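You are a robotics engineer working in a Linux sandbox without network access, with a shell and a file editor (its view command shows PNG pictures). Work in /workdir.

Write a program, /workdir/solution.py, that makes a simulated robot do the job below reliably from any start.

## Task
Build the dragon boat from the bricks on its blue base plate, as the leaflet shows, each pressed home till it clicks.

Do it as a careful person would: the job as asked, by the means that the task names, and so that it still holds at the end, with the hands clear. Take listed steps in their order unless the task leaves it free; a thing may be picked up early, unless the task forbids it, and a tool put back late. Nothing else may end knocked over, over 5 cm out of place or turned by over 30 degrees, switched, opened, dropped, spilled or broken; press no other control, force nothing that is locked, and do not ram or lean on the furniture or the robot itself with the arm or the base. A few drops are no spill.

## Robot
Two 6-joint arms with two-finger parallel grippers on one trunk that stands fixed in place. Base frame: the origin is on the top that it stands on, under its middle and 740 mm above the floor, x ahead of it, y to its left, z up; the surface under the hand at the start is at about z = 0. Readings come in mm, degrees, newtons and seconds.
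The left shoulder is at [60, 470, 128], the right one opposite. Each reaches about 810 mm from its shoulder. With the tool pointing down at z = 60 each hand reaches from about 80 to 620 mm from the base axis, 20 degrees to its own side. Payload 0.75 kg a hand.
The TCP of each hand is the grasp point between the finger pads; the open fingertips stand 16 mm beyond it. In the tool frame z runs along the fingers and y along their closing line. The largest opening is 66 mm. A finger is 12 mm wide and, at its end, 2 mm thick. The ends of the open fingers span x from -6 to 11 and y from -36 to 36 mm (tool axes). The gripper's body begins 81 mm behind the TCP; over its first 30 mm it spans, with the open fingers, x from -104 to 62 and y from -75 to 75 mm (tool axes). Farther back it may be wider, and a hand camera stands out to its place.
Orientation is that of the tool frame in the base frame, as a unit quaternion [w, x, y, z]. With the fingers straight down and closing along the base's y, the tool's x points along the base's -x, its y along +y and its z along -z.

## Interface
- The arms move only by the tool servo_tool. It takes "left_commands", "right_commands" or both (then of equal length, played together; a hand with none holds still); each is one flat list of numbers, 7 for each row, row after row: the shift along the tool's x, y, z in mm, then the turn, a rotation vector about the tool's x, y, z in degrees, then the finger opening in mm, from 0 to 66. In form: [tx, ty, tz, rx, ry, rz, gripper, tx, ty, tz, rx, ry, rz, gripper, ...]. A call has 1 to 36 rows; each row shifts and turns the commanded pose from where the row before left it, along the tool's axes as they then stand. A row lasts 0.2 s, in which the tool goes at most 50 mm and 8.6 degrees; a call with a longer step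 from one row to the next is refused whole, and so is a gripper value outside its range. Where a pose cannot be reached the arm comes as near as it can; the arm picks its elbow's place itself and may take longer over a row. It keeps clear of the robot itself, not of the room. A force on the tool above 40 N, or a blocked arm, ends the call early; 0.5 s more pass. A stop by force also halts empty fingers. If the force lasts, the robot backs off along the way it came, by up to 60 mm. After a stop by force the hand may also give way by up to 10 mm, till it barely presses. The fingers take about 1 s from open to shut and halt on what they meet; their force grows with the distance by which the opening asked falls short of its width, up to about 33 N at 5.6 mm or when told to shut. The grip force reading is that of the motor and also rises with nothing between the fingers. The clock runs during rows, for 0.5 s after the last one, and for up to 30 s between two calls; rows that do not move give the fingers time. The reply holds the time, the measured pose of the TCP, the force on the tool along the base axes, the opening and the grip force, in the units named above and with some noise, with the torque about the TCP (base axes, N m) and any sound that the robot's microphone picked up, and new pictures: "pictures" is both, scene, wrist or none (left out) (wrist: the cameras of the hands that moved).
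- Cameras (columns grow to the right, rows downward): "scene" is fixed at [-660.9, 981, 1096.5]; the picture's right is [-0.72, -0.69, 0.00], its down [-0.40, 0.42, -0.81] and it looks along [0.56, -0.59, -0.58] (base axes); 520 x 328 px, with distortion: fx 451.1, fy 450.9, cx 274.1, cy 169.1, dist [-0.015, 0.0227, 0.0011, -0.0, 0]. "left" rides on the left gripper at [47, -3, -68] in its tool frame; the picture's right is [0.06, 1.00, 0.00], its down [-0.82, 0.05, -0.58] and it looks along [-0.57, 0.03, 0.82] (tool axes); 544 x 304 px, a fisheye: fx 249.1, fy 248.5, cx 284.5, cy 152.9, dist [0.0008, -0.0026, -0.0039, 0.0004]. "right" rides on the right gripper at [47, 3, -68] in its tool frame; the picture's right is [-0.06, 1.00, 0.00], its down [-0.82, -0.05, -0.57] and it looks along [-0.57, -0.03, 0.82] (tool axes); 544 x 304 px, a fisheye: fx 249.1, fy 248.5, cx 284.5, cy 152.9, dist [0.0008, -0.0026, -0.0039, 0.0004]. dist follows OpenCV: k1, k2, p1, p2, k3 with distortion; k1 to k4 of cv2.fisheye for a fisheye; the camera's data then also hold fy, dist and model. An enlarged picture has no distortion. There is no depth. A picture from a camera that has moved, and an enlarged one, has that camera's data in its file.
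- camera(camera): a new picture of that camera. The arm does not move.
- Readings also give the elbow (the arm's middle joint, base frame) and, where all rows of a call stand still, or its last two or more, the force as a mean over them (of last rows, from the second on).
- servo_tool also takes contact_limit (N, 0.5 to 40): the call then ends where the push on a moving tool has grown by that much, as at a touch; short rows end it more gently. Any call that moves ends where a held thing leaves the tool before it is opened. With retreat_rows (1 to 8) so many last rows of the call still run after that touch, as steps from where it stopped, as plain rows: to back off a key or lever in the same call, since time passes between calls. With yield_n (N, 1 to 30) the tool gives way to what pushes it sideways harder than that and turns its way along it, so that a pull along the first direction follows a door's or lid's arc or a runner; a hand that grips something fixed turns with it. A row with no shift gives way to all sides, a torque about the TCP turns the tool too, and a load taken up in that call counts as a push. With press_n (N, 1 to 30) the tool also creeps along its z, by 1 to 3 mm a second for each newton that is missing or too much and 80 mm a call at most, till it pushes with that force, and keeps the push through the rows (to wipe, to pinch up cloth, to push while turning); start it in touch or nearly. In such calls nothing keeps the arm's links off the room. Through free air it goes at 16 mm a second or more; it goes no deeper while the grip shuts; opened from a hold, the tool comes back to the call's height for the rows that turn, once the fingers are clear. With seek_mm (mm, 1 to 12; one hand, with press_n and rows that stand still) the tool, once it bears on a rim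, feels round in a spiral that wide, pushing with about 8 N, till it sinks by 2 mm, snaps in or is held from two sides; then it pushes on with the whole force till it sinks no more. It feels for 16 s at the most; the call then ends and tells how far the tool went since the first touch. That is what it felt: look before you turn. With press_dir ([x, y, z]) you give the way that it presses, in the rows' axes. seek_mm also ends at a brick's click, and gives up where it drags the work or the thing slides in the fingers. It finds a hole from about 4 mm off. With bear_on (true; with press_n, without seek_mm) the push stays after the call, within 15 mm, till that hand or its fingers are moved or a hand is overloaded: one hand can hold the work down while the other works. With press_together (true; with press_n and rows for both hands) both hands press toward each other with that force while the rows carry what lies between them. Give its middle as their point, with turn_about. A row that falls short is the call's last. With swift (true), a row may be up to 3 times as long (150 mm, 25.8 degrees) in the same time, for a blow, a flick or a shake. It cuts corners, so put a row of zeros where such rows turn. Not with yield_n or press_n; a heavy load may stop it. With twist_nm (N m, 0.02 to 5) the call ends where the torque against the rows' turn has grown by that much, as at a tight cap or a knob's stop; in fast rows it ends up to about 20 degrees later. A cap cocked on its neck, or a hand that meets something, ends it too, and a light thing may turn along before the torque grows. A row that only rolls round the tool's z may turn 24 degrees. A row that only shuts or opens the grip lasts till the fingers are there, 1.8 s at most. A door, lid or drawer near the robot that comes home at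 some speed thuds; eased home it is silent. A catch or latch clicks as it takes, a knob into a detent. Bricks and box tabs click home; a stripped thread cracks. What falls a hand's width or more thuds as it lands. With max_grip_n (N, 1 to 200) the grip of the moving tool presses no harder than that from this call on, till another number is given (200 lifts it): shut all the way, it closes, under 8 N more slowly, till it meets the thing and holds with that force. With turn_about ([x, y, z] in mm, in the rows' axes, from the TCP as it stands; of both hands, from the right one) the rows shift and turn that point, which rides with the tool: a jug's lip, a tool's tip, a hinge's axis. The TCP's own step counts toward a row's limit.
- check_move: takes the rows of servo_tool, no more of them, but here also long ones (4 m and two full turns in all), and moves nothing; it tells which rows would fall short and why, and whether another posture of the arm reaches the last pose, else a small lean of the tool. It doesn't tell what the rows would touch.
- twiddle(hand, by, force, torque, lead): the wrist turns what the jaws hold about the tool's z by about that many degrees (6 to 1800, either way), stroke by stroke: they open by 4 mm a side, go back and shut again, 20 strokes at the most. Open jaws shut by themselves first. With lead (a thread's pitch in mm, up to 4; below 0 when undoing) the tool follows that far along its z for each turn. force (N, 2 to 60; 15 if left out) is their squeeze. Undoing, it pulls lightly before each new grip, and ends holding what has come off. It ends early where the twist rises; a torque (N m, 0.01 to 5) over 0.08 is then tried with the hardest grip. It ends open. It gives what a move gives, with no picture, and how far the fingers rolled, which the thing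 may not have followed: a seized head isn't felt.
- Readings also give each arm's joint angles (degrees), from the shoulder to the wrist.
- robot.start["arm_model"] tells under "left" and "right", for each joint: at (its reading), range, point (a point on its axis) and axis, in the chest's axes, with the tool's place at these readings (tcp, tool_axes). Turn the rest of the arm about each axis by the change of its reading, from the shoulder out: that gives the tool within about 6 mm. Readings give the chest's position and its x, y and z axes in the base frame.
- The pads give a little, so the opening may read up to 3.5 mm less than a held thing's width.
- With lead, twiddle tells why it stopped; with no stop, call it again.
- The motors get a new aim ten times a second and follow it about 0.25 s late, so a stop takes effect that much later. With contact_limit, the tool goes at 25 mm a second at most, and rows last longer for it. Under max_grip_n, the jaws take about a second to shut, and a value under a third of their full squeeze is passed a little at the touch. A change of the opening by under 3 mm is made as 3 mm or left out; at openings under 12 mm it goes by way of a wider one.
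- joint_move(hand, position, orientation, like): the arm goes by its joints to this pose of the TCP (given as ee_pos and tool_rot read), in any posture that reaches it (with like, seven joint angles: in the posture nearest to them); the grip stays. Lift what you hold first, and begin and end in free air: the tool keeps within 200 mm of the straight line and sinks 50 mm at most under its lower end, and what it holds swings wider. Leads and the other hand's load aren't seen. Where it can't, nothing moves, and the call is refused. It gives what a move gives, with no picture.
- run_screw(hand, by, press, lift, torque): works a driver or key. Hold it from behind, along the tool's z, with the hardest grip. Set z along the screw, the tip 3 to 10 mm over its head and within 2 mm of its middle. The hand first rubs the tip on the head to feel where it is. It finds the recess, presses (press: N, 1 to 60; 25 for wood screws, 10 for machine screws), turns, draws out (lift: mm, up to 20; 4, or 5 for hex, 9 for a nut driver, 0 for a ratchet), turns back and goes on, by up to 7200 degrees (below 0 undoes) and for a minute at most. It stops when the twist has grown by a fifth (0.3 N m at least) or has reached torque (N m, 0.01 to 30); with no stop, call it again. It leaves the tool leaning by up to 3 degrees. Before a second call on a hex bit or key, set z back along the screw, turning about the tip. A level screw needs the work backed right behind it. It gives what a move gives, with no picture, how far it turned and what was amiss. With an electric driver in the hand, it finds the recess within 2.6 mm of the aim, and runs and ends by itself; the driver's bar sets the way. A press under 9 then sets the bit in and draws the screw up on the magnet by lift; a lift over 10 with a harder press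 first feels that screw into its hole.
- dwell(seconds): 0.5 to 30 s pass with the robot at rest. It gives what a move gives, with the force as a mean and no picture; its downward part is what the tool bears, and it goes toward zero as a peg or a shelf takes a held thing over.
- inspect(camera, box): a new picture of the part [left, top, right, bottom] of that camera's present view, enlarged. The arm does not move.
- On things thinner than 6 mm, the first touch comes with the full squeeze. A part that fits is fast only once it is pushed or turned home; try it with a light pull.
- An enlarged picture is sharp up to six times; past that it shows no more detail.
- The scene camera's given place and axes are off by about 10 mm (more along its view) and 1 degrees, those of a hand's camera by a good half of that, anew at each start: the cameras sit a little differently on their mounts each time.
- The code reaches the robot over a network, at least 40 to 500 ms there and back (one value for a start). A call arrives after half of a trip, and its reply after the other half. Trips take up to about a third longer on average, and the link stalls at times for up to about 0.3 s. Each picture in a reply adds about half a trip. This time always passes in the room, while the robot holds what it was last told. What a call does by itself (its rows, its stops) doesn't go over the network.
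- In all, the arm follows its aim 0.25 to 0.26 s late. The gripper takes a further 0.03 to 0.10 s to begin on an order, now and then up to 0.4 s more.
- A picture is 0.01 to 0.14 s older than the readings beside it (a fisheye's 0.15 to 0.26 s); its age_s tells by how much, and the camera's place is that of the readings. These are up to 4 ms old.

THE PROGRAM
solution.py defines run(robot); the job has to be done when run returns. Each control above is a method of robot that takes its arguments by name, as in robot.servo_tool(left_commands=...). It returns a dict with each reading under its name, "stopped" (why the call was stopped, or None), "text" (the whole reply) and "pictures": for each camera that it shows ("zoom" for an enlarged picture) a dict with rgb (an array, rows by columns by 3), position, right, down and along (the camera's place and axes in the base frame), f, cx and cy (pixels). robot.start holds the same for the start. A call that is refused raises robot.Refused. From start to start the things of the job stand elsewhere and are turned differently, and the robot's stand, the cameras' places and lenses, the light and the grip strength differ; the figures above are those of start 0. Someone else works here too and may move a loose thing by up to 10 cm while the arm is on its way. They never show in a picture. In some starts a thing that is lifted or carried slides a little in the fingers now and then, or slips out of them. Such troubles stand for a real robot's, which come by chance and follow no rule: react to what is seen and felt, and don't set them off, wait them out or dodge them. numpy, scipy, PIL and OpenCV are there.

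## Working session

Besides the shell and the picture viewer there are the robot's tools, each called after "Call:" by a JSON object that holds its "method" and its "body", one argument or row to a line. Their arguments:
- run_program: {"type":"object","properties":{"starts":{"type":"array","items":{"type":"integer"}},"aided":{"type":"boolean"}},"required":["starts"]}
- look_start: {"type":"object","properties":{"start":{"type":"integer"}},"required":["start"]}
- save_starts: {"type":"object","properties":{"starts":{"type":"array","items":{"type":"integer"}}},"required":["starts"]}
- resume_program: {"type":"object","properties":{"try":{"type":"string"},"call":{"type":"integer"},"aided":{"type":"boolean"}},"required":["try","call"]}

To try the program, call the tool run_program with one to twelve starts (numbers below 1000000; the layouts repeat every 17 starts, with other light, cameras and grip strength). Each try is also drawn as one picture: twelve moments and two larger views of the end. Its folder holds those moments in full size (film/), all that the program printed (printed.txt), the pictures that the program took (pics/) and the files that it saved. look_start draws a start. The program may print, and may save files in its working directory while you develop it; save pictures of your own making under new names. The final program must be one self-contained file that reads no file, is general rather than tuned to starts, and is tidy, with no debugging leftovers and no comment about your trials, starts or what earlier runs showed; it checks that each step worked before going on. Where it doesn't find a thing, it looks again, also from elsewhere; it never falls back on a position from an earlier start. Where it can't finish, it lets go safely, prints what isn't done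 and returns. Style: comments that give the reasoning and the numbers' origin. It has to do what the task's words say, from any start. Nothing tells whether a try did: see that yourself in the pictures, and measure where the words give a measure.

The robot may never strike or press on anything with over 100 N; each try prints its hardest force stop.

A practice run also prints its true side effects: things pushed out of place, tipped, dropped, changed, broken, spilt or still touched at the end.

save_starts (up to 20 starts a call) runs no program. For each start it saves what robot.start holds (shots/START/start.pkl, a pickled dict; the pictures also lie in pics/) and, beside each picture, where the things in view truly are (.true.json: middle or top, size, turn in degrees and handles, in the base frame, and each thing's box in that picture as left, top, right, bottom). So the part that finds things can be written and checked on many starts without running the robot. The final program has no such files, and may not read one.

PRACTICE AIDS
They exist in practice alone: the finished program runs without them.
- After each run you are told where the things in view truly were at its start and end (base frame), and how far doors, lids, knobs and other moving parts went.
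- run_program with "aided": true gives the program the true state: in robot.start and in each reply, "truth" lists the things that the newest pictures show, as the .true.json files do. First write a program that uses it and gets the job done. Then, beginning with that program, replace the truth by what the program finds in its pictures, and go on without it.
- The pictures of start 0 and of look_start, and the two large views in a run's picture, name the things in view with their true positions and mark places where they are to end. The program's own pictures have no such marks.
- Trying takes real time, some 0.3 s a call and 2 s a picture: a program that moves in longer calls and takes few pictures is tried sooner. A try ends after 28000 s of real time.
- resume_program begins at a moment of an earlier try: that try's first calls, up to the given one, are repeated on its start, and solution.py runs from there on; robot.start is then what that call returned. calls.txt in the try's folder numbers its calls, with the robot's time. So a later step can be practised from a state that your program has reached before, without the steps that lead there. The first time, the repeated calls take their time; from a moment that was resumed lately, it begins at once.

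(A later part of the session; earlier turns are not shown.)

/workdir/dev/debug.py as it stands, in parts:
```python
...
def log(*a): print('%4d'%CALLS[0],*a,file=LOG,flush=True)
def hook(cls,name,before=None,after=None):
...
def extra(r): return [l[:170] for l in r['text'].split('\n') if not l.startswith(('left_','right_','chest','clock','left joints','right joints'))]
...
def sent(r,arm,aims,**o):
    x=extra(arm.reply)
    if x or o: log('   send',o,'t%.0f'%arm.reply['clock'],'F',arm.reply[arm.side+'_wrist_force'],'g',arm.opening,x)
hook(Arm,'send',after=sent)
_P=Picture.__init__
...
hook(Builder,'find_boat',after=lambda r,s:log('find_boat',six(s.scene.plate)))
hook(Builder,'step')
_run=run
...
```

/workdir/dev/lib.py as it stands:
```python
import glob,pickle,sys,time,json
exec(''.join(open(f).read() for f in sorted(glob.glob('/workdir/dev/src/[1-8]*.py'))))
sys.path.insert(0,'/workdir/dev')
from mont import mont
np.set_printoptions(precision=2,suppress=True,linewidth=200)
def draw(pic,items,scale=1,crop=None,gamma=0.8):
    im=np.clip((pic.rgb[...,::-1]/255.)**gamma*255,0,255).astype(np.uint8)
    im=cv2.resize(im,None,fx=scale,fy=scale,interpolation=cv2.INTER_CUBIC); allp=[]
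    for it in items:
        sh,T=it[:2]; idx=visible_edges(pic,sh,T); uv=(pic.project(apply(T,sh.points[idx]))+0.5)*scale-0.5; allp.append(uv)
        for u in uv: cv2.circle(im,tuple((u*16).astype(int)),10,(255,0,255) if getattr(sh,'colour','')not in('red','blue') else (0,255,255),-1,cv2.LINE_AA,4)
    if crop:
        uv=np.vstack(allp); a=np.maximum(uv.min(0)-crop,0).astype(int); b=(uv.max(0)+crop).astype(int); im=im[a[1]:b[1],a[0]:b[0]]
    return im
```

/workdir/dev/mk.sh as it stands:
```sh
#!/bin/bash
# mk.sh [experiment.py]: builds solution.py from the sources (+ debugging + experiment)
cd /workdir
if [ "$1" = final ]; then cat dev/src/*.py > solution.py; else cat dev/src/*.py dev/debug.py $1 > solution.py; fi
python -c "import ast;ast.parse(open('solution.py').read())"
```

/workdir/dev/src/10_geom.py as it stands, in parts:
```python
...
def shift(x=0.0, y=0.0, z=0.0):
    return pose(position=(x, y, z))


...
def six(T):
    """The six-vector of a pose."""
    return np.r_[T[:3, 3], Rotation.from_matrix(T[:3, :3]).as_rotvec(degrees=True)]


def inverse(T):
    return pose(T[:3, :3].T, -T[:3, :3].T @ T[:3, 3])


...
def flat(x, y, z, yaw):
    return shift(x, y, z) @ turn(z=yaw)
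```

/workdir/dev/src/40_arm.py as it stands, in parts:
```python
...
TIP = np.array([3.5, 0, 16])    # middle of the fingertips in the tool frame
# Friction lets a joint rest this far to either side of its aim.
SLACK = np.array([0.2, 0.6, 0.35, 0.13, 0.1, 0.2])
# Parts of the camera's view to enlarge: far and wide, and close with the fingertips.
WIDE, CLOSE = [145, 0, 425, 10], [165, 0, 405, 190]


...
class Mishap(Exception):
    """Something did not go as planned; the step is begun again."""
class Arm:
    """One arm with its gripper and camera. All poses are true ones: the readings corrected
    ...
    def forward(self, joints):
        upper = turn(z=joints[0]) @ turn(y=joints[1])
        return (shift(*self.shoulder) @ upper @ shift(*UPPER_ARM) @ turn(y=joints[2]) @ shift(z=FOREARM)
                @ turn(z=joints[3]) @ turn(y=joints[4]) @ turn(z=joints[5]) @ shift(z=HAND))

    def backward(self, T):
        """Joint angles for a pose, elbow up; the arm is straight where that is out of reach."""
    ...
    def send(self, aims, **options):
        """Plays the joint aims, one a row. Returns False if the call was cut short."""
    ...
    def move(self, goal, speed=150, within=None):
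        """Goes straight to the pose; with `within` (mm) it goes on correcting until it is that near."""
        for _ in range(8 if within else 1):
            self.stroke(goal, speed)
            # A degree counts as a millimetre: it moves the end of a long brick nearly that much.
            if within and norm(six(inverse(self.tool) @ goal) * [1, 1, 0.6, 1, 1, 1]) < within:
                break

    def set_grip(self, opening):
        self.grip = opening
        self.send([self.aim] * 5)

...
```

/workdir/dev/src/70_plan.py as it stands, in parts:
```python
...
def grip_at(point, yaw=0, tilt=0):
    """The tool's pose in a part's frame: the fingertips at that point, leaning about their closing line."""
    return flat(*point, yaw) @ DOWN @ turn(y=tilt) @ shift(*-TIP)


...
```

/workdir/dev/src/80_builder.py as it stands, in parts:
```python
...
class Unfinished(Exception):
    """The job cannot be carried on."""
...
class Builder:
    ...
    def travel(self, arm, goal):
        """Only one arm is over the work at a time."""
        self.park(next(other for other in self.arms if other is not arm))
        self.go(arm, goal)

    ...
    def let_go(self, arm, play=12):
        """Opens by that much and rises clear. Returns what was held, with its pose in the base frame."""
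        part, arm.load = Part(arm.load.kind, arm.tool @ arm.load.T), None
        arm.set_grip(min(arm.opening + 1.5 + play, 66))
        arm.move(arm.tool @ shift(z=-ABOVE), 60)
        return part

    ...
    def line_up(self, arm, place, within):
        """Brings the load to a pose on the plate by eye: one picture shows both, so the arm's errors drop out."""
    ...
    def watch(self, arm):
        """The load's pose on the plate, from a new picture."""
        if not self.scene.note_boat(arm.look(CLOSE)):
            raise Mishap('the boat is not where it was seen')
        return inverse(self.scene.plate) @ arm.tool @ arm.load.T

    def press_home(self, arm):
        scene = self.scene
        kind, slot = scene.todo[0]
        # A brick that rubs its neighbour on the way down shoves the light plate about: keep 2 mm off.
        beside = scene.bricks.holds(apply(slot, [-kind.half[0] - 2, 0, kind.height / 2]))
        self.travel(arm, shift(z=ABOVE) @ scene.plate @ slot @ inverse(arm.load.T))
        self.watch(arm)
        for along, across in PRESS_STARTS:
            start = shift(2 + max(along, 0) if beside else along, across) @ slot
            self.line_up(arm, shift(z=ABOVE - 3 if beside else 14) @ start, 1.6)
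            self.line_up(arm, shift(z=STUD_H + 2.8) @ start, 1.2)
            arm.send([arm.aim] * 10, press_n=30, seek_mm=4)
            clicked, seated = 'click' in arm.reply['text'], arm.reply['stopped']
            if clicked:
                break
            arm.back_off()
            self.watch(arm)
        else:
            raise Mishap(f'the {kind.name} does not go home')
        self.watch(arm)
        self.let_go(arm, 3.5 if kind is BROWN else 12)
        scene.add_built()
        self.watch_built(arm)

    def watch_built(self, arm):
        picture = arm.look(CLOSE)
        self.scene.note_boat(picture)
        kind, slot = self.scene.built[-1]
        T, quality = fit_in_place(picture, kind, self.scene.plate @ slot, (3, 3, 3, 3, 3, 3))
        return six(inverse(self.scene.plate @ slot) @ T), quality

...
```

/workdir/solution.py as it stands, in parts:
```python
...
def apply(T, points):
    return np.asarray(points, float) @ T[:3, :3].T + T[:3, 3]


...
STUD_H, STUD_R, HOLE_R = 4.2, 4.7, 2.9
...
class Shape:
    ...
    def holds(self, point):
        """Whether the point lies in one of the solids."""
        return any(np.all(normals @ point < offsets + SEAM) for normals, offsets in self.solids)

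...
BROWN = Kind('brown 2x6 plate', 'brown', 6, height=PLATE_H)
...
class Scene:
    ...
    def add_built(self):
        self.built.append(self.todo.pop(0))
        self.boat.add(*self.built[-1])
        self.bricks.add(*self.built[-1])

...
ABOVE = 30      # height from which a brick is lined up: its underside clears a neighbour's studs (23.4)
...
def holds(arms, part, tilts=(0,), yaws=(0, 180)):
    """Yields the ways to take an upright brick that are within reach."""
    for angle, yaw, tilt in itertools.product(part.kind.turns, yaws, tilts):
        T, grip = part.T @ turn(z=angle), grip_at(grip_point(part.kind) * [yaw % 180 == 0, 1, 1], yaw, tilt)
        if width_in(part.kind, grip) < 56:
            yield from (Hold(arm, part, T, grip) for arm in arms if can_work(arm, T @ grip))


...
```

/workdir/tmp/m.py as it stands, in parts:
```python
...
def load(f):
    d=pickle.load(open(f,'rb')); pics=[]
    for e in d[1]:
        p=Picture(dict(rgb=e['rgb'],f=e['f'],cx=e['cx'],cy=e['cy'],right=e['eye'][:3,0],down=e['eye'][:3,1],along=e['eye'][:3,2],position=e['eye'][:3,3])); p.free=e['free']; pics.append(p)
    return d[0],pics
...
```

```bash
cd /workdir && cat tmp/k.py; grep -A1 -E "^(in|push|ease|open)" runs/013_start0/printed.txt | cut -c1-260 | head -60; python - <<'E'
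import pickle
d=pickle.load(open('shots/0/start.pkl','rb')) if __import__('os').path.exists('shots/0/start.pkl') else None
print(d and d['arm_model']['left'])
E
head -5 runs/018_start0/calls.txt | cut -c1-200; ls -la --time-style=full-iso runs/018_start0 | sed -n '2,12p'; ls runs/018_start0/*.jpg | wc -l
```

```text
import sys,pickle,glob; sys.path.insert(0,'dev')
from kin import *
np.set_printoptions(precision=2,suppress=True,linewidth=200)
from mont import *
ims=[]
for k,fs in enumerate([glob.glob('runs/005_start7/log.pkl')+glob.glob('runs/007_start7/log.pkl'),glob.glob('runs/008_start*/log.pkl')]):
  X=[];Y=[];H=[]
  for f in fs:
    for e in pickle.load(open(f,'rb')):
        if e['tag']!='go': continue
        h=e['h']; r=e['r']; q=ik(h,*rd(r,h)); c=ik(h,*e['cmd']); J=jac(h,q); J[:3]/=1000
        t=J.T@np.r_[r[h+'_wrist_force'],r[h+'_ft_torque']]
        X.append(np.degrees((c-q+np.pi)%(2*np.pi)-np.pi));Y.append(t);H.append(h=='left')
  X=np.array(X);Y=np.array(Y)
  for i in range(6):
    ims.append(scatter(X[:,i],Y[:,i],H,title='J%d'%(i+1))); p=np.polyfit(X[:,i],Y[:,i],1); print(k,i,p[0]*57.3,p[1],np.std(Y[:,i]-np.polyval(p,X[:,i])))
mont(ims,6,280)
in t183.9 tool [228.63  41.1   41.89] F [-0.5, 0.7, 0.6] M [0.04, 0.09, 0.0] g 30.4 33.0 aim-q [-0.05 -0.01  0.14 -0.03 -0.1   0.01] None []
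     rel [ 0.17  1.05  4.14  0.22  0.04 -0.01] q 0.91 0.97 inhand [ 0.39  0.28  1.25  0.27 -0.3   0.05] plate [228.44  -3.4    9.83   0.2   -0.04 -89.82]
push0 t185.7 tool [229.2   40.23  41.79] F [0.4, -2.1, 1.5] M [0.11, 0.09, -0.07] g 30.4 33.2 aim-q [-0.06  0.24  0.23 -0.06 -0.08  0.01] None []
     rel [ 1.33  1.72  4.09  0.43 -0.26 -0.04] q 0.91 0.96 inhand [ 0.39  0.29  1.25  0.29 -0.3   0.05] plate [228.47  -3.12   9.44   0.17  -0.02 -89.79]
push1 t187.5 tool [229.2   40.23  41.79] F [1.1, -1.8, 5.0] M [0.25, 0.21, -0.02] g 30.4 32.7 aim-q [-0.06  0.45  0.4  -0.05 -0.46 -0.02] None []
     rel [ 1.33  1.72  4.09  0.44 -0.23 -0.04] q 0.91 0.96 inhand [ 0.38  0.3   1.25  0.29 -0.25  0.05] plate [228.49  -3.03   9.45   0.17  -0.03 -89.79]
push2 t189.4 tool [229.21  40.14  41.79] F [0.8, -1.2, 9.3] M [0.47, 0.28, 0.01] g 30.4 32.8 aim-q [-0.03  0.71  0.48 -0.1  -0.71  0.08] None []
     rel [ 1.41  1.75  4.09  0.49 -0.23 -0.05] q 0.91 0.96 inhand [ 0.37  0.29  1.25  0.3  -0.2   0.05] plate [228.51  -3.1    9.49   0.17  -0.02 -89.79]
push3 t191.2 tool [229.65  39.28  41.58] F [-0.4, -0.4, 12.8] M [0.47, 0.34, -0.02] g 30.4 33.0 aim-q [-0.    0.87  0.7  -0.19 -0.87  0.05] None []
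     rel [ 2.19  2.04  4.1   0.49 -0.22 -0.09] q 0.91 0.97 inhand [ 0.31  0.28  1.28  0.22  0.06 -0.01] plate [228.39  -2.93   9.79   0.22  -0.04 -89.81]
push4 t193.1 tool [229.93  38.89  41.61] F [-1.0, 1.2, 15.5] M [0.43, 0.25, 0.01] g 30.4 33.0 aim-q [-0.04  1.26  0.57 -0.12 -0.72 -0.02] None []
     rel [ 2.67  2.21  4.11  0.5  -0.24 -0.11] q 0.91 0.97 inhand [ 0.26  0.25  1.3   0.1   0.35 -0.04] plate [228.48  -3.08   9.74   0.21  -0.01 -89.8 ]
push5 t194.9 tool [229.95  38.49  42.03] F [-0.9, 2.6, 16.1] M [0.5, 0.33, 0.0] g 30.4 32.9 aim-q [-0.05  1.54  0.71 -0.04 -0.99  0.08] None []
     rel [ 3.15  2.35  4.12  0.48 -0.25 -0.1 ] q 0.90 0.96 inhand [ 0.21  0.25  1.33  0.08  0.53 -0.07] plate [228.42  -3.23   9.51   0.21  -0.02 -89.8 ]
push6 t196.7 tool [229.99  37.79  41.95] F [-0.9, 3.1, 18.7] M [0.51, 0.37, 0.01] g 30.4 33.1 aim-q [-0.04  1.74  0.89  0.03 -1.22  0.03] None []
     rel [ 3.8   2.49  4.04  0.45 -0.33 -0.07] q 0.90 0.97 inhand [ 0.24  0.22  1.27 -0.04  0.64 -0.07] plate [228.39  -3.1    9.48   0.19   0.04 -89.81]
push7 t198.5 tool [230.36  36.73  42.16] F [-1.4, 3.4, 20.5] M [0.51, 0.43, -0.03] g 30.4 32.7 aim-q [-0.02  2.    1.01 -0.01 -1.24  0.06] None []
     rel [ 4.92  2.88  4.02  0.44 -0.36 -0.08] q 0.89 0.96 inhand [ 0.19  0.22  1.29 -0.12  0.95 -0.1 ] plate [228.63  -3.24   9.6    0.21   0.02 -89.8 ]
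push8 t200.4 tool [230.74  35.83  41.8 ] F [-2.1, 5.8, 25.1] M [0.49, 0.51, -0.03] g 30.4 32.6 aim-q [-0.06  2.22  1.09  0.13 -1.23 -0.06] None []
     rel [ 5.73  3.13  4.    0.38 -0.42 -0.08] q 0.90 0.98 inhand [ 0.16  0.18  1.31 -0.27  1.15 -0.11] plate [228.36  -3.02   9.69   0.19   0.02 -89.81]
push9 t202.3 tool [230.86  35.44  41.69] F [-3.3, 8.0, 26.3] M [0.48, 0.59, -0.03] g 30.4 33.0 aim-q [-0.04  2.44  1.23  0.08 -1.49 -0.03] None []
     rel [ 6.12  3.26  4.    0.34 -0.39 -0.09] q 0.91 0.97 inhand [ 0.13  0.17  1.32 -0.35  1.31 -0.13] plate [228.74  -3.29   9.51   0.21   0.01 -89.8 ]
push10 t204.1 tool [231.3   34.85  41.92] F [-3.1, 6.5, 29.5] M [0.59, 0.6, -0.03] g 30.4 32.9 aim-q [-0.09  2.67  1.42  0.16 -1.74 -0.3 ] None []
     rel [ 6.83  3.49  4.    0.27 -0.41 -0.08] q 0.90 0.98 inhand [ 0.09  0.13  1.36 -0.52  1.52 -0.13] plate [228.51  -3.3    9.77   0.18   0.02 -89.8 ]
push11 t205.9 tool [231.56  34.18  41.72] F [-2.0, 6.4, 32.2] M [0.63, 0.73, -0.07] g 30.4 33.2 aim-q [-0.07  2.98  1.37  0.12 -1.65 -0.27] None []
     rel [ 7.45  3.75  4.01  0.2  -0.29 -0.09] q 0.90 0.97 inhand [-0.03  0.12  1.43 -0.62  1.87 -0.14] plate [228.88  -3.33   9.73   0.22  -0.01 -89.8 ]
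push12 t207.8 tool [231.7   33.68  41.74] F [-3.1, 8.2, 33.7] M [0.67, 0.73, -0.04] g 30.4 32.8 aim-q [-0.08  3.22  1.49  0.2  -1.86 -0.34] None []
     rel [ 7.81  3.88  4.02  0.16 -0.24 -0.09] q 0.90 0.97 inhand [-0.08  0.09  1.46 -0.72  2.07 -0.15] plate [228.71  -3.32   9.66   0.21   0.01 -89.8 ]
push13 t209.7 tool [232.06  33.    41.76] F [-3.2, 7.4, 38.0] M [0.81, 0.84, -0.02] g 30.4 32.5 aim-q [-0.09  3.49  1.57  0.22 -1.94 -0.38] None []
     rel [ 8.67  4.22  4.02  0.3  -0.28 -0.06] q 0.90 0.97 inhand [-0.12  0.12  1.48 -0.71  2.32 -0.12] plate [228.92  -3.56   9.84   0.2    0.02 -89.79]
ease t211.8 tool [232.23  32.95  41.9 ] F [0.3, -0.2, -0.6] M [-0.09, 0.02, -0.01] g 30.4 32.6 aim-q [ 0.06 -0.01 -0.06 -0.09  0.1   0.12] None []
open t213.8 tool [233.54  33.19  42.07] F [1.2, -3.4, -1.1] M [0.05, 0.05, -0.05] g 40.6 0.1 aim-q [-0.03  0.   -0.04 -0.25  0.14 -0.07] None []
     rel [7.73 6.76 4.79 2.77 0.56 0.49] q 0.31 0.96 inhand [ -1.73   0.47 -26.29   1.62   3.02   0.8 ] plate [228.23  -3.27   9.55   0.39   0.1  -89.84]
{'at': [54.03, 27.41, 0.0, 53.45, 0.01, 100.51, 53.63], 'range': [[-175.0, 175.0], [-104.0, 70.0], [0.0, 0.0], [2.0, 178.0], [-175.0, 175.0], [-105.0, 126.0], [-175.0, 175.0]], 'point': [[60.0, 470.0, -48.0], [60.0, 470.0, 0.0], [60.0, 470.0, 0.0], [172.1, 315.4, 239.0], [288.1, 155.6, 270.7], [346.1, 75.7, 286.6], [344.6, 77.7, 181.9]], 'axis': [[0.0, 0.0, -1.0], [0.8094, 0.5873, 0.0], [0.0, 0.0, 0.0], [0.8094, 0.5873, 0.0], [-0.5798, 0.7991, -0.159], [0.8094, 0.5873, -0.0002], [0.0141, -0.0191, 0.9997]], 'slides': [False, False, False, False, False, False, False], 'tcp': [343.4, 79.5, 87.0], 'tool_axes': [[-0.9999, 0.0061, 0.0134], [0.0064, 0.9998, 0.019], [-0.0133, 0.0191, -0.9997]]}
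1 4.3 s servo_tool
2 7.7 s servo_tool
3 11.9 s servo_tool
4 14.0 s servo_tool
5 14.3 s inspect
drwxr-xr-x  4 agent agent   16384 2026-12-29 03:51:01.381135327 +0000 .
drwxr-xr-x 49 agent agent    4096 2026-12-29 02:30:49.808959468 +0000 ..
-rw-r--r--  1 agent agent   29362 1970-01-01 00:00:00.000000000 +0000 calls.txt
drwxr-xr-x  2 agent agent    4096 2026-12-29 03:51:01.277135323 +0000 film
-rw-r--r--  1 agent agent 1520113 1970-01-01 00:00:00.000000000 +0000 film.png
-rw-r--r--  1 agent agent   33538 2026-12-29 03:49:47.673132633 +0000 log.txt
-rw-r--r--  1 agent agent  314334 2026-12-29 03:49:47.673132633 +0000 meta.pkl
-rw-r--r--  1 agent agent   72395 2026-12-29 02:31:03.997431369 +0000 p0005.jpg
-rw-r--r--  1 agent agent   85769 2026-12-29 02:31:05.118860152 +0000 p0006.jpg
-rw-r--r--  1 agent agent   75281 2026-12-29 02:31:14.445262916 +0000 p0010.jpg
-rw-r--r--  1 agent agent   82494 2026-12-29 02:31:15.543341130 +0000 p0011.jpg
395
```

```bash
cd /workdir && python - <<'E'
import os,glob
fs=sorted(glob.glob('runs/018_start0/p*.jpg')); t0=os.path.getmtime(fs[0])
calls={int(l.split()[0]):(float(l.split()[1]),l.split()[3]) for l in open('runs/018_start0/calls.txt') if l[0].isdigit()}
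for f in fs[::12]:
    n=int(f[-8:-4]); print(n, '%.0f'%(os.path.getmtime(f)-t0), calls[n][0], end=' | ')
print()
import numpy as np
X=[];Y=[]
for a,b in zip(fs,fs[1:]):
    na,nb=int(a[-8:-4]),int(b[-8:-4]); X.append([na,nb,calls[nb][0]-calls[na][0],os.path.getmtime(b)-os.path.getmtime(a)])
X=np.array(X)
print(np.round(X[:110],1).tolist())
E
tail -3 runs/018_start0/calls.txt
```

```text
5 0 14.3 | 35 78 99.6 | 65 163 194.6 | 92 213 252.1 | 132 343 342.2 | 177 479 441.6 | 216 620 528.1 | 258 737 619.2 | 305 961 734.5 | 350 1237 861.9 | 387 1383 947.1 | 422 1503 1027.5 | 467 1664 1122.1 | 512 1847 1216.5 | 560 2088 1332.4 | 610 2271 1437.2 | 647 2394 1515.8 | 698 2593 1623.5 | 748 2842 1744.8 | 799 3077 1867.9 | 832 3228 1954.4 | 865 3353 2037.8 | 900 3451 2115.8 | 943 3628 2226.1 | 984 3801 2330.0 | 1016 3927 2409.9 | 1050 4031 2492.9 | 1095 4178 2616.6 | 1126 4258 2685.2 | 1156 4345 2752.0 | 1191 4450 2837.5 | 1225 4558 2921.2 | 1257 4648 2997.0 | 
[[5.0, 6.0, 0.5, 1.1], [6.0, 10.0, 10.7, 9.3], [10.0, 11.0, 0.4, 1.1], [11.0, 16.0, 14.0, 12.2], [16.0, 18.0, 3.5, 4.0], [18.0, 20.0, 5.4, 5.1], [20.0, 23.0, 10.4, 8.9], [23.0, 25.0, 6.2, 6.0], [25.0, 27.0, 4.8, 4.6], [27.0, 29.0, 5.9, 5.7], [29.0, 32.0, 10.2, 8.6], [32.0, 35.0, 13.3, 11.4], [35.0, 40.0, 19.3, 15.6], [40.0, 42.0, 5.5, 5.3], [42.0, 44.0, 7.9, 6.8], [44.0, 46.0, 6.2, 5.6], [46.0, 48.0, 4.6, 4.7], [48.0, 50.0, 5.1, 4.7], [50.0, 53.0, 8.1, 7.2], [53.0, 56.0, 10.0, 9.0], [56.0, 59.0, 13.4, 11.2], [59.0, 61.0, 7.0, 6.9], [61.0, 63.0, 4.0, 3.9], [63.0, 65.0, 3.9, 3.5], [65.0, 68.0, 6.4, 5.8], [68.0, 70.0, 3.8, 3.4], [70.0, 72.0, 4.0, 3.4], [72.0, 75.0, 10.1, 8.0], [75.0, 77.0, 4.0, 3.6], [77.0, 79.0, 4.2, 4.0], [79.0, 81.0, 4.2, 3.5], [81.0, 83.0, 3.9, 3.4], [83.0, 85.0, 3.9, 3.8], [85.0, 87.0, 5.1, 4.8], [87.0, 88.0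, 0.5, 0.8], [88.0, 92.0, 7.4, 5.7], [92.0, 94.0, 3.0, 2.5], [94.0, 97.0, 5.2, 7.9], [97.0, 100.0, 11.5, 14.1], [100.0, 103.0, 5.1, 6.0], [103.0, 107.0, 7.0, 8.7], [107.0, 109.0, 10.6, 42.0], [109.0, 112.0, 5.4, 7.5], [112.0, 117.0, 15.4, 12.8], [117.0, 118.0, 0.5, 1.4], [118.0, 125.0, 13.8, 11.0], [125.0, 129.0, 7.3, 6.7], [129.0, 132.0, 5.3, 9.2], [132.0, 136.0, 9.5, 12.3], [136.0, 140.0, 7.2, 10.1], [140.0, 142.0, 2.7, 4.2], [142.0, 144.0, 2.6, 4.3], [144.0, 150.0, 11.8, 15.0], [150.0, 153.0, 4.9, 6.6], [153.0, 155.0, 12.8, 44.0], [155.0, 158.0, 5.2, 8.2], [158.0, 163.0, 16.6, 12.3], [163.0, 164.0, 0.4, 0.9], [164.0, 168.0, 7.5, 5.5], [168.0, 177.0, 18.2, 13.2], [177.0, 180.0, 5.3, 7.8], [180.0, 184.0, 9.2, 10.3], [184.0, 188.0, 7.1, 8.2], [188.0, 194.0, 12.0, 31.6], [194.0, 196.0, 9.9, 41.4], [196.0, 199.0, 5.4, 6.6], [199.0, 202.0, 9.6, 7.3], [202.0, 203.0, 0.4, 0.9], [203.0, 207.0, 7.4, 5.3], [207.0, 211.0, 7.4, 5.7], [211.0, 214.0, 5.4, 7.1], [214.0, 216.0, 7.4, 8.9], [216.0, 219.0, 5.3, 6.4], [219.0, 221.0, 2.7, 3.8], [221.0, 223.0, 11.0, 37.6], [223.0, 226.0, 5.4, 5.9], [226.0, 229.0, 11.9, 8.5], [229.0, 230.0, 0.5, 0.9], [230.0, 236.0, 11.6, 8.2], [236.0, 239.0, 5.2, 4.1], [239.0, 247.0, 16.0, 11.0], [247.0, 250.0, 5.2, 10.7], [250.0, 254.0, 9.3, 10.9], [254.0, 258.0, 7.0, 8.1], [258.0, 261.0, 4.9, 6.0], [261.0, 263.0, 2.7, 3.1], [263.0, 266.0, 5.3, 5.9], [266.0, 269.0, 20.4, 67.2], [269.0, 277.0, 16.0, 19.7], [277.0, 280.0, 5.3, 6.2], [280.0, 289.0, 18.1, 19.0], [289.0, 292.0, 4.9, 5.6], [292.0, 294.0, 2.7, 3.4], [294.0, 297.0, 20.4, 72.6], [297.0, 303.0, 11.9, 12.2], [303.0, 305.0, 2.7, 3.1], [305.0, 307.0, 2.6, 3.2], [307.0, 309.0, 2.7, 3.1], [309.0, 313.0, 7.6, 7.4], [313.0, 316.0, 5.0, 5.5], [316.0, 319.0, 20.6, 73.6], [319.0, 325.0, 11.8, 12.8], [325.0, 328.0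, 5.4, 6.5], [328.0, 331.0, 20.4, 64.7], [331.0, 337.0, 11.7, 12.0], [337.0, 341.0, 7.4, 7.5], [341.0, 344.0, 20.4, 66.7], [344.0, 350.0, 11.8, 13.6], [350.0, 352.0, 2.7, 3.8], [352.0, 357.0, 9.7, 12.2]]
1282 3049.5 s inspect
1283 3055.4 s servo_tool
1284 3057.6 s servo_tool
```

```bash
cd /workdir && for d in runs/016_* runs/008_*; do python - "$d" <<'E'
import os,sys,glob,time
d=sys.argv[1]
ts=[os.path.getmtime(f) for f in glob.glob(d+'/*') if os.path.getmtime(f)>1e6]
l=open(d+'/calls.txt').read().strip().split('\n')[-1]
print(d,time.strftime('%H:%M:%S',time.gmtime(min(ts))),time.strftime('%H:%M:%S',time.gmtime(max(ts))),l)
E
done; nproc; free -g
```

```text
runs/016_start0 02:10:43 02:13:32 74 194.4 s servo_tool
runs/016_start1 02:10:30 02:12:54 67 159.7 s servo_tool
runs/016_start2 02:10:10 02:12:52 74 175.8 s servo_tool
runs/016_start3 02:10:29 02:13:25 74 200.9 s servo_tool
runs/016_start4 02:10:12 02:12:52 67 169.3 s servo_tool
runs/016_start5 02:10:10 02:12:49 72 177.7 s servo_tool
runs/016_start6 02:10:12 02:12:52 74 179.2 s servo_tool
runs/016_start7 02:10:30 02:13:10 74 179.4 s servo_tool
runs/016_start8 02:10:29 02:13:17 74 192.9 s servo_tool
runs/008_start0 00:54:46 00:55:32 31 49.8 s servo_tool
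runs/008_start10 00:55:00 00:55:42 31 44.2 s servo_tool
runs/008_start12 00:54:47 00:55:30 31 45.1 s servo_tool
runs/008_start13 00:55:14 00:55:53 31 41.7 s servo_tool
runs/008_start14 00:55:01 00:55:44 31 45.5 s servo_tool
runs/008_start15 00:54:59 00:55:44 31 48.8 s servo_tool
runs/008_start16 00:54:47 00:55:27 31 41.9 s servo_tool
runs/008_start2 00:55:13 00:55:52 31 42.5 s servo_tool
runs/008_start3 00:54:47 00:55:34 31 53.5 s servo_tool
runs/008_start5 00:55:11 00:55:52 31 45.5 s servo_tool
runs/008_start6 00:54:59 00:55:39 31 42.2 s servo_tool
2
               total        used        free      shared  buff/cache   available
Mem:               3           0           3           0           0           3
Swap:              0           0           0
```

```bash
cd /workdir && cat > tmp/kk.py <<'E'
import re,sys; sys.path.insert(0,'dev')
from lib import *
np.set_printoptions(precision=2,suppress=True,linewidth=200)
a=Arm.__new__(Arm); a.shoulder=np.array([60.,470,128])
def jac(q):
    T=a.forward(q); J=[]
    for i in range(6):
        d=np.zeros(6); d[i]=0.01; X=a.forward(q+d)
        J.append(np.r_[(X[:3,3]-T[:3,3])/1000,np.radians(six(X@inverse(T))[3:])]/np.radians(0.01))
    return np.array(J).T
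q=a.backward(flat(230,38,42,-90)@grip_at((0,0,0),180)@shift(*TIP)); print(q)
if abs(q[5])>100: q=a.backward(flat(230,38,42,-90)@grip_at((0,0,0),0)@shift(*TIP)); print(q)
J=jac(q); print(J)
X=[];Y=[]
for l in open('runs/013_start0/printed.txt'):
    if l.startswith('push'):
        v=[np.array(re.split('[, ]+',s.strip()),float) for s in re.findall(r'\[([^\]]+)\]',l)[:4]]
        t=-J.T@np.r_[v[1],v[2]]; print(v[3],t); X.append(v[3]); Y.append(t)
X=np.array(X);Y=np.array(Y)
for i in range(6): print(i,np.polyfit(X[:,i],Y[:,i],1))
E
python tmp/kk.py
```

```text
[ -68.52   27.45   87.17    0.     65.38 -158.52]
[-68.52  27.45  87.17  -0.    65.38  21.48]
[[ 0.43 -0.03 -0.12  0.17 -0.07  0.  ]
 [ 0.17  0.08  0.3   0.07  0.19  0.  ]
 [ 0.   -0.46 -0.27  0.    0.    0.  ]
 [ 0.    0.93  0.93  0.33  0.93  0.  ]
 [-0.    0.37  0.37 -0.85  0.37 -0.  ]
 [ 1.    0.    0.   -0.42  0.   -1.  ]]
[-0.06  0.24  0.23 -0.06 -0.08  0.01] [ 0.25  0.74  0.96  0.08  0.28 -0.07]
[-0.06  0.45  0.4  -0.05 -0.46 -0.02] [-0.15  2.19  1.73  0.02  0.11 -0.02]
[-0.03  0.71  0.48 -0.1  -0.71  0.08] [-0.15  3.9   2.45  0.03 -0.26  0.01]
[-0.    0.87  0.7  -0.19 -0.87  0.05] [ 0.26  5.4   3.    0.22 -0.52 -0.02]
[-0.04  1.26  0.57 -0.12 -0.72 -0.02] [ 0.22  6.58  3.25  0.16 -0.79  0.01]
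[-0.05  1.54  0.71 -0.04 -0.99  0.08] [-0.05  6.65  2.91  0.09 -1.14  0.  ]
[-0.04  1.74  0.89  0.03 -1.22  0.03] [-0.15  7.79  3.45  0.09 -1.25  0.01]
[-0.02  2.    1.01 -0.01 -1.24  0.06] [ 0.06  8.57  3.76  0.19 -1.37 -0.03]
[-0.06  2.22  1.09  0.13 -1.23 -0.06] [-0.05 10.48  4.2   0.22 -1.87 -0.03]
[-0.04  2.44  1.23  0.08 -1.49 -0.03] [ 0.1  10.8   3.7   0.35 -2.39 -0.03]
[-0.09  2.67  1.42  0.16 -1.74 -0.3 ] [ 0.26 12.31  4.94  0.39 -2.2  -0.03]
[-0.07  2.98  1.37  0.12 -1.65 -0.27] [-0.15 13.52  5.76  0.29 -2.19 -0.07]
[-0.08  3.22  1.49  0.2  -1.86 -0.34] [-0.02 14.    5.45  0.36 -2.64 -0.04]
[-0.09  3.49  1.57  0.22 -1.94 -0.38] [ 0.14 15.89  6.69  0.48 -2.67 -0.02]
0 [0.14 0.05]
1 [4.33 0.49]
2 [3.43 0.51]
3 [0.86 0.19]
4 [1.77 0.7 ]
5 [ 0.07 -0.02]
```

```bash
cd /workdir
python - <<'E'
import re
p='dev/src/40_arm.py'; s=open(p).read()
s=s.replace('''SLACK = np.array([0.2, 0.6, 0.35, 0.13, 0.1, 0.2])
''','''SLACK = np.array([0.2, 0.6, 0.35, 0.13, 0.1, 0.2])
# N m for each degree between aim and reading, from the force readings during a push.
STIFFNESS = np.array([4.0, 4.5, 3.9, 1.5, 1.4, 1.0])
''')
s=s.replace('''    def set_grip(self, opening):''','''    def push(self, goal, force):
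        """Bears straight down toward a pose with about that force (N), then eases off. Returns what was heard.

        Merely aiming lower would shove sideways by a third of the force, since the joints give unequally:
        so each joint is aimed past the goal by what its own share of the load bends it.
        """
        joints = self.backward(goal) - self.offsets
        levers = np.array([goal[2, 3] - self.forward(joints + self.offsets + step)[2, 3]
                           for step in 0.01 * np.eye(6)]) / np.radians(0.01) / 1000
        deep = joints + force * levers / STIFFNESS + np.sign(levers) * (np.abs(levers) > 0.05) * SLACK
        self.send([*np.linspace(self.aim, deep, 7)[1:], *[deep] * 3])
        text = self.reply['text']
        self.send([*np.linspace(self.aim, self.joints, 4)[1:], self.joints])
        return {sound for sound in ('click', 'pop') if sound in text + self.reply['text']}

    def set_grip(self, opening):''')
open(p,'w').write(s)

p='dev/src/80_builder.py'; s=open(p).read()
a=s.index('    def press_home'); b=s.index('    def watch_built')
s=s[:a]+'''    def press_home(self, arm):
        scene = self.scene
        kind, slot = scene.todo[0]
        # A brick that rubs its neighbour on the way down shoves the light plate about: keep 2 mm off.
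        beside = scene.bricks.holds(slot[:3, 3] + [-slot_half(kind, slot) - 2, 0, kind.height / 2])
        start = shift(x=2.0 * beside) @ slot
        self.travel(arm, shift(z=ABOVE) @ scene.plate @ start @ inverse(arm.load.T))
        self.watch(arm)
        if beside:
            self.line_up(arm, shift(z=ABOVE - 3) @ start, 1.8)
        self.line_up(arm, shift(z=STUD_H + 3.5) @ start, 1.8)
        for _ in range(14):
            arm.move(scene.plate @ shift(z=1.5) @ slot @ inverse(arm.load.T), 20)
            off = six(inverse(slot) @ self.watch(arm))
            if off[2] < 3.2:
                break
        else:
            raise Mishap(f'the {kind.name} does not find its studs')
        for force in (6, 12, 18, 24, 30, 36):
            heard = arm.push(arm.tool @ arm.load.T @ shift(z=-off[2]) @ inverse(arm.load.T), force)
            off = six(inverse(slot) @ self.watch(arm))
            if heard:
                break
        else:
            raise Mishap(f'the {kind.name} does not go home')
        self.let_go(arm, 3.5 if kind is BROWN else 12)
        scene.add_built()
        self.watch_built(arm)

'''+s[b:]
s=s.replace("slot[:3, 3] + [-slot_half(kind, slot) - 2, 0, kind.height / 2]","[apply(slot, kind.corners)[:, 0].min() - 2, 0, slot[2, 3] + kind.height / 2]")
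open(p,'w').write(s)

p='dev/debug.py'; s=open(p).read()
s=s.replace("hook(Builder,'step')","""import os
LIMIT=[20,2500]
def brake(s):
    if os.path.exists('/workdir/STOP') or len(s.scene.built)>=LIMIT[0] or s.arms[0].reply['clock']>LIMIT[1]: raise Unfinished('stopped for development')
hook(Builder,'step',before=brake)
PUSH=[None]
def pushed(r,arm,goal,force): log('   push',force,r,'F',PUSH[0],'t%.0f'%arm.reply['clock'])
hook(Arm,'push',after=pushed)""")
s=s.replace("""    x=extra(arm.reply)
""","""    x=extra(arm.reply)
    if len(aims)==9: PUSH[0]=arm.reply[arm.side+'_wrist_force']
""")
open(p,'w').write(s)
E
echo "LIMIT[:]=[4,700]" > dev/exp/lim.py; dev/mk.sh dev/exp/lim.py; grep -n "beside" solution.py
```

```text
894:    """Where the fingertips hold a brick: over the middle of what will bear it, and above the studs beside
1221:        beside = scene.bricks.holds([apply(slot, kind.corners)[:, 0].min() - 2, 0, slot[2, 3] + kind.height / 2])
1222:        start = shift(x=2.0 * beside) @ slot
1225:        if beside:
```

Call:
{"method": "run_program", "body": {
  "starts": [0,2,3,5]
}}

```text
start 0: the program ran to its end; ended at 685 s after 322 calls; force stops 0; side effects: dragon is still touched; picture: runs/019_start0/film.png
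truly, at the start (base frame, mm): blue base plate middle [221.0, -2.0, 14.0], turned 90.0 degrees; red two-by-four brick middle [314.0, 196.0, 21.0], turned 88.0 degrees; red two-by-two brick middle [409.0, -178.0, 21.0], turned 28.0 degrees; red two-by-four brick middle [229.0, 164.0, 21.0], turned 67.0 degrees; yellow two-by-four brick middle [315.0, -221.0, 21.0], turned 87.0 degrees; yellow two-by-four brick middle [379.0, 150.0, 21.0], turned -154.0 degrees; yellow two-by-four brick middle [398.0, -239.0, 21.0], turned 162.0 degrees; brown two-by-six building plate middle [298.0, -334.0, 14.0], turned 147.0 degrees; brown two-by-six building plate middle [374.0, -89.0, 14.0], turned 90.0 degrees; white two-by-two brick middle [270.0, 267.0, 21.0], turned -86.0 degrees; white two-by-two brick middle [403.0, 212.0, 21.0], turned 68.0 degrees; green two-by-two brick middle [354.0, 48.0, 21.0], turned 168.0 degrees; green two-by-two brick middle [427.0, 264.0, 21.0], turned 2.0 degrees; beige round brick middle [425.0, -13.0, 21.0], turned -70.0 degrees; beige round brick middle [449.0, -91.0, 21.0], turned 129.0 degrees; green two-by-two sloped brick middle [297.0, 360.0, 21.0], turned 138.0 degrees
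truly, at the end (base frame, mm): blue base plate middle [211.0, 342.0, 176.0], turned 0.0 degrees; red two-by-four brick middle [252.0, 342.0, 206.0], turned -180.0 degrees; red two-by-two brick middle [409.0, -178.0, 21.0], turned 28.0 degrees; red two-by-four brick middle [293.0, 43.0, 21.0], turned 89.0 degrees; yellow two-by-four brick middle [315.0, -221.0, 21.0], turned 87.0 degrees; yellow two-by-four brick middle [379.0, 150.0, 21.0], turned -154.0 degrees; yellow two-by-four brick middle [398.0, -239.0, 21.0], turned 162.0 degrees; brown two-by-six building plate middle [298.0, -334.0, 14.0], turned 147.0 degrees; brown two-by-six building plate middle [374.0, -89.0, 14.0], turned 90.0 degrees; white two-by-two brick middle [270.0, 267.0, 21.0], turned -86.0 degrees; white two-by-two brick middle [403.0, 212.0, 21.0], turned 68.0 degrees; green two-by-two brick middle [354.0, 48.0, 21.0], turned 168.0 degrees; beige round brick middle [425.0, -13.0, 21.0], turned -70.0 degrees; beige round brick middle [449.0, -91.0, 21.0], turned 129.0 degrees; green two-by-two sloped brick middle [297.0, 360.0, 21.0], turned 138.0 degrees; green two-by-two brick middle [313.0, -17.0, 21.0], turned -88.0 degrees
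Trying again: the red 2x4 brick does not find its studs.
Trying again: the red 2x4 brick does not find its studs.
Trying again: the red 2x4 brick does not find its studs.
Trying again: the red 2x4 brick does not find its studs.
Not finished: the base plate is not to be found.

start 2: the program ran to its end; ended at 475 s after 238 calls; force stops 0; side effects: dragon is still touched; dragon is still touched; picture: runs/019_start2/film.png
truly, at the start (base frame, mm): blue base plate middle [221.0, -2.0, 14.0], turned 90.0 degrees; red two-by-four brick middle [314.0, 196.0, 21.0], turned 88.0 degrees; red two-by-two brick middle [455.0, -130.0, 21.0], turned 70.0 degrees; red two-by-four brick middle [349.0, 338.0, 21.0], turned -10.0 degrees; yellow two-by-four brick middle [315.0, -221.0, 21.0], turned 87.0 degrees; yellow two-by-four brick middle [383.0, -115.0, 21.0], turned -80.0 degrees; yellow two-by-four brick middle [266.0, -308.0, 21.0], turned 2.0 degrees; brown two-by-six building plate middle [169.0, -202.0, 14.0], turned 43.0 degrees; brown two-by-six building plate middle [424.0, -45.0, 14.0], turned 180.0 degrees; white two-by-two brick middle [355.0, 267.0, 21.0], turned -89.0 degrees; white two-by-two brick middle [460.0, 12.0, 21.0], turned -165.0 degrees; green two-by-two brick middle [424.0, 75.0, 21.0], turned 103.0 degrees; green two-by-two brick middle [170.0, 218.0, 21.0], turned -164.0 degrees; beige round brick middle [371.0, 151.0, 21.0], turned 91.0 degrees; beige round brick middle [423.0, 145.0, 21.0], turned -33.0 degrees; green two-by-two sloped brick middle [165.0, 279.0, 21.0], turned 67.0 degrees
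truly, at the end (base frame, mm): blue base plate middle [219.0, 394.0, 59.0], turned -24.0 degrees; red two-by-four brick middle [314.0, 196.0, 21.0], turned 88.0 degrees; red two-by-two brick middle [455.0, -130.0, 21.0], turned 70.0 degrees; red two-by-four brick middle [261.0, 338.0, 205.0], turned -1.0 degrees; yellow two-by-four brick middle [315.0, -221.0, 21.0], turned 87.0 degrees; yellow two-by-four brick middle [383.0, -115.0, 21.0], turned -80.0 degrees; yellow two-by-four brick middle [266.0, -308.0, 21.0], turned 2.0 degrees; brown two-by-six building plate middle [169.0, -202.0, 14.0], turned 43.0 degrees; brown two-by-six building plate middle [424.0, -45.0, 14.0], turned 180.0 degrees; white two-by-two brick middle [355.0, 267.0, 21.0], turned -89.0 degrees; white two-by-two brick middle [460.0, 12.0, 21.0], turned -165.0 degrees; green two-by-two brick middle [424.0, 75.0, 21.0], turned 103.0 degrees; green two-by-two brick middle [170.0, 218.0, 21.0], turned -164.0 degrees; beige round brick middle [371.0, 151.0, 21.0], turned 91.0 degrees; beige round brick middle [423.0, 145.0, 21.0], turned -32.0 degrees; green two-by-two sloped brick middle [165.0, 279.0, 21.0], turned 67.0 degrees
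Trying again: the red 2x4 brick does not find its studs.
Trying again: the red 2x4 brick does not find its studs.
Not finished: the base plate is not to be found.

start 3: the program ran to its end; ended at 711 s after 302 calls; force stops 0; side effects: none; picture: runs/019_start3/film.png
truly, at the start (base frame, mm): blue base plate middle [205.0, -5.0, 14.0], turned 91.0 degrees; red two-by-four brick middle [391.0, 193.0, 21.0], turned -4.0 degrees; red two-by-two brick middle [335.0, -214.0, 21.0], turned 170.0 degrees; red two-by-four brick middle [299.0, 362.0, 21.0], turned -35.0 degrees; yellow two-by-four brick middle [425.0, -146.0, 21.0], turned 33.0 degrees; yellow two-by-four brick middle [353.0, 76.0, 21.0], turned -90.0 degrees; yellow two-by-four brick middle [207.0, -174.0, 21.0], turned -78.0 degrees; brown two-by-six building plate middle [175.0, -300.0, 14.0], turned 109.0 degrees; brown two-by-six building plate middle [359.0, -90.0, 14.0], turned 91.0 degrees; white two-by-two brick middle [182.0, 156.0, 21.0], turned 39.0 degrees; white two-by-two brick middle [419.0, 78.0, 21.0], turned 91.0 degrees; green two-by-two brick middle [299.0, 43.0, 21.0], turned 92.0 degrees; green two-by-two brick middle [391.0, 262.0, 21.0], turned 105.0 degrees; beige round brick middle [346.0, -8.0, 21.0], turned 24.0 degrees; beige round brick middle [405.0, 131.0, 21.0], turned -73.0 degrees; green two-by-two sloped brick middle [238.0, 229.0, 21.0], turned 161.0 degrees
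truly, at the end (base frame, mm): blue base plate middle [193.0, 7.0, 26.0], turned -88.0 degrees; red two-by-four brick middle [391.0, 193.0, 21.0], turned -4.0 degrees; red two-by-two brick middle [335.0, -214.0, 21.0], turned 170.0 degrees; red two-by-four brick middle [259.0, 130.0, 21.0], turned 29.0 degrees; yellow two-by-four brick middle [425.0, -146.0, 21.0], turned 33.0 degrees; yellow two-by-four brick middle [353.0, 75.0, 21.0], turned -90.0 degrees; yellow two-by-four brick middle [207.0, -174.0, 21.0], turned -78.0 degrees; brown two-by-six building plate middle [175.0, -300.0, 14.0], turned 109.0 degrees; brown two-by-six building plate middle [359.0, -90.0, 14.0], turned 91.0 degrees; white two-by-two brick middle [116.0, 102.0, 12.0], turned 13.0 degrees; white two-by-two brick middle [419.0, 78.0, 21.0], turned 91.0 degrees; green two-by-two brick middle [299.0, 43.0, 21.0], turned 92.0 degrees; green two-by-two brick middle [391.0, 262.0, 21.0], turned 105.0 degrees; beige round brick middle [346.0, -8.0, 21.0], turned 24.0 degrees; beige round brick middle [405.0, 131.0, 21.0], turned -73.0 degrees; green two-by-two sloped brick middle [238.0, 229.0, 21.0], turned 162.0 degrees
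Trying again: the red 2x4 brick does not find its studs.
Trying again: the red 2x4 brick does not find its studs.
Trying again: stopped in row 7 (left hand): the held thing left the tool; the commanded pose is now the measured one.
Not finished: stopped for development.

start 5: the program ran to its end; ended at 581 s after 288 calls; force stops 0; side effects: none; picture: runs/019_start5/film.png
truly, at the start (base frame, mm): blue base plate middle [211.0, 8.0, 14.0], turned 89.0 degrees; red two-by-four brick middle [297.0, 224.0, 21.0], turned -162.0 degrees; red two-by-two brick middle [298.0, -118.0, 21.0], turned 60.0 degrees; red two-by-four brick middle [203.0, 184.0, 21.0], turned -90.0 degrees; yellow two-by-four brick middle [299.0, -214.0, 21.0], turned 85.0 degrees; yellow two-by-four brick middle [309.0, -58.0, 21.0], turned 163.0 degrees; yellow two-by-four brick middle [362.0, -263.0, 21.0], turned -88.0 degrees; brown two-by-six building plate middle [193.0, -204.0, 14.0], turned -25.0 degrees; brown two-by-six building plate middle [426.0, -89.0, 14.0], turned 52.0 degrees; white two-by-two brick middle [268.0, 324.0, 21.0], turned 62.0 degrees; white two-by-two brick middle [421.0, 136.0, 21.0], turned -177.0 degrees; green two-by-two brick middle [342.0, 34.0, 21.0], turned -87.0 degrees; green two-by-two brick middle [357.0, 285.0, 21.0], turned -15.0 degrees; beige round brick middle [445.0, 195.0, 21.0], turned -133.0 degrees; beige round brick middle [418.0, -1.0, 21.0], turned -74.0 degrees; green two-by-two sloped brick middle [447.0, 315.0, 21.0], turned -100.0 degrees
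truly, at the end (base frame, mm): blue base plate middle [211.0, 10.0, 14.0], turned 89.0 degrees; red two-by-four brick middle [210.0, -38.0, 27.0], turned -91.0 degrees; red two-by-two brick middle [211.0, 10.0, 27.0], turned -91.0 degrees; red two-by-four brick middle [212.0, 58.0, 27.0], turned 89.0 degrees; yellow two-by-four brick middle [299.0, -214.0, 21.0], turned 85.0 degrees; yellow two-by-four brick middle [212.0, 74.0, 46.0], turned -91.0 degrees; yellow two-by-four brick middle [362.0, -263.0, 21.0], turned -88.0 degrees; brown two-by-six building plate middle [193.0, -204.0, 14.0], turned -25.0 degrees; brown two-by-six building plate middle [426.0, -89.0, 14.0], turned 52.0 degrees; white two-by-two brick middle [268.0, 324.0, 21.0], turned 62.0 degrees; white two-by-two brick middle [421.0, 136.0, 21.0], turned -177.0 degrees; green two-by-two brick middle [342.0, 34.0, 21.0], turned -87.0 degrees; green two-by-two brick middle [357.0, 285.0, 21.0], turned -15.0 degrees; beige round brick middle [445.0, 195.0, 21.0], turned -133.0 degrees; beige round brick middle [418.0, -1.0, 21.0], turned -74.0 degrees; green two-by-two sloped brick middle [447.0, 315.0, 21.0], turned -100.0 degrees
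Not finished: stopped for development.
```

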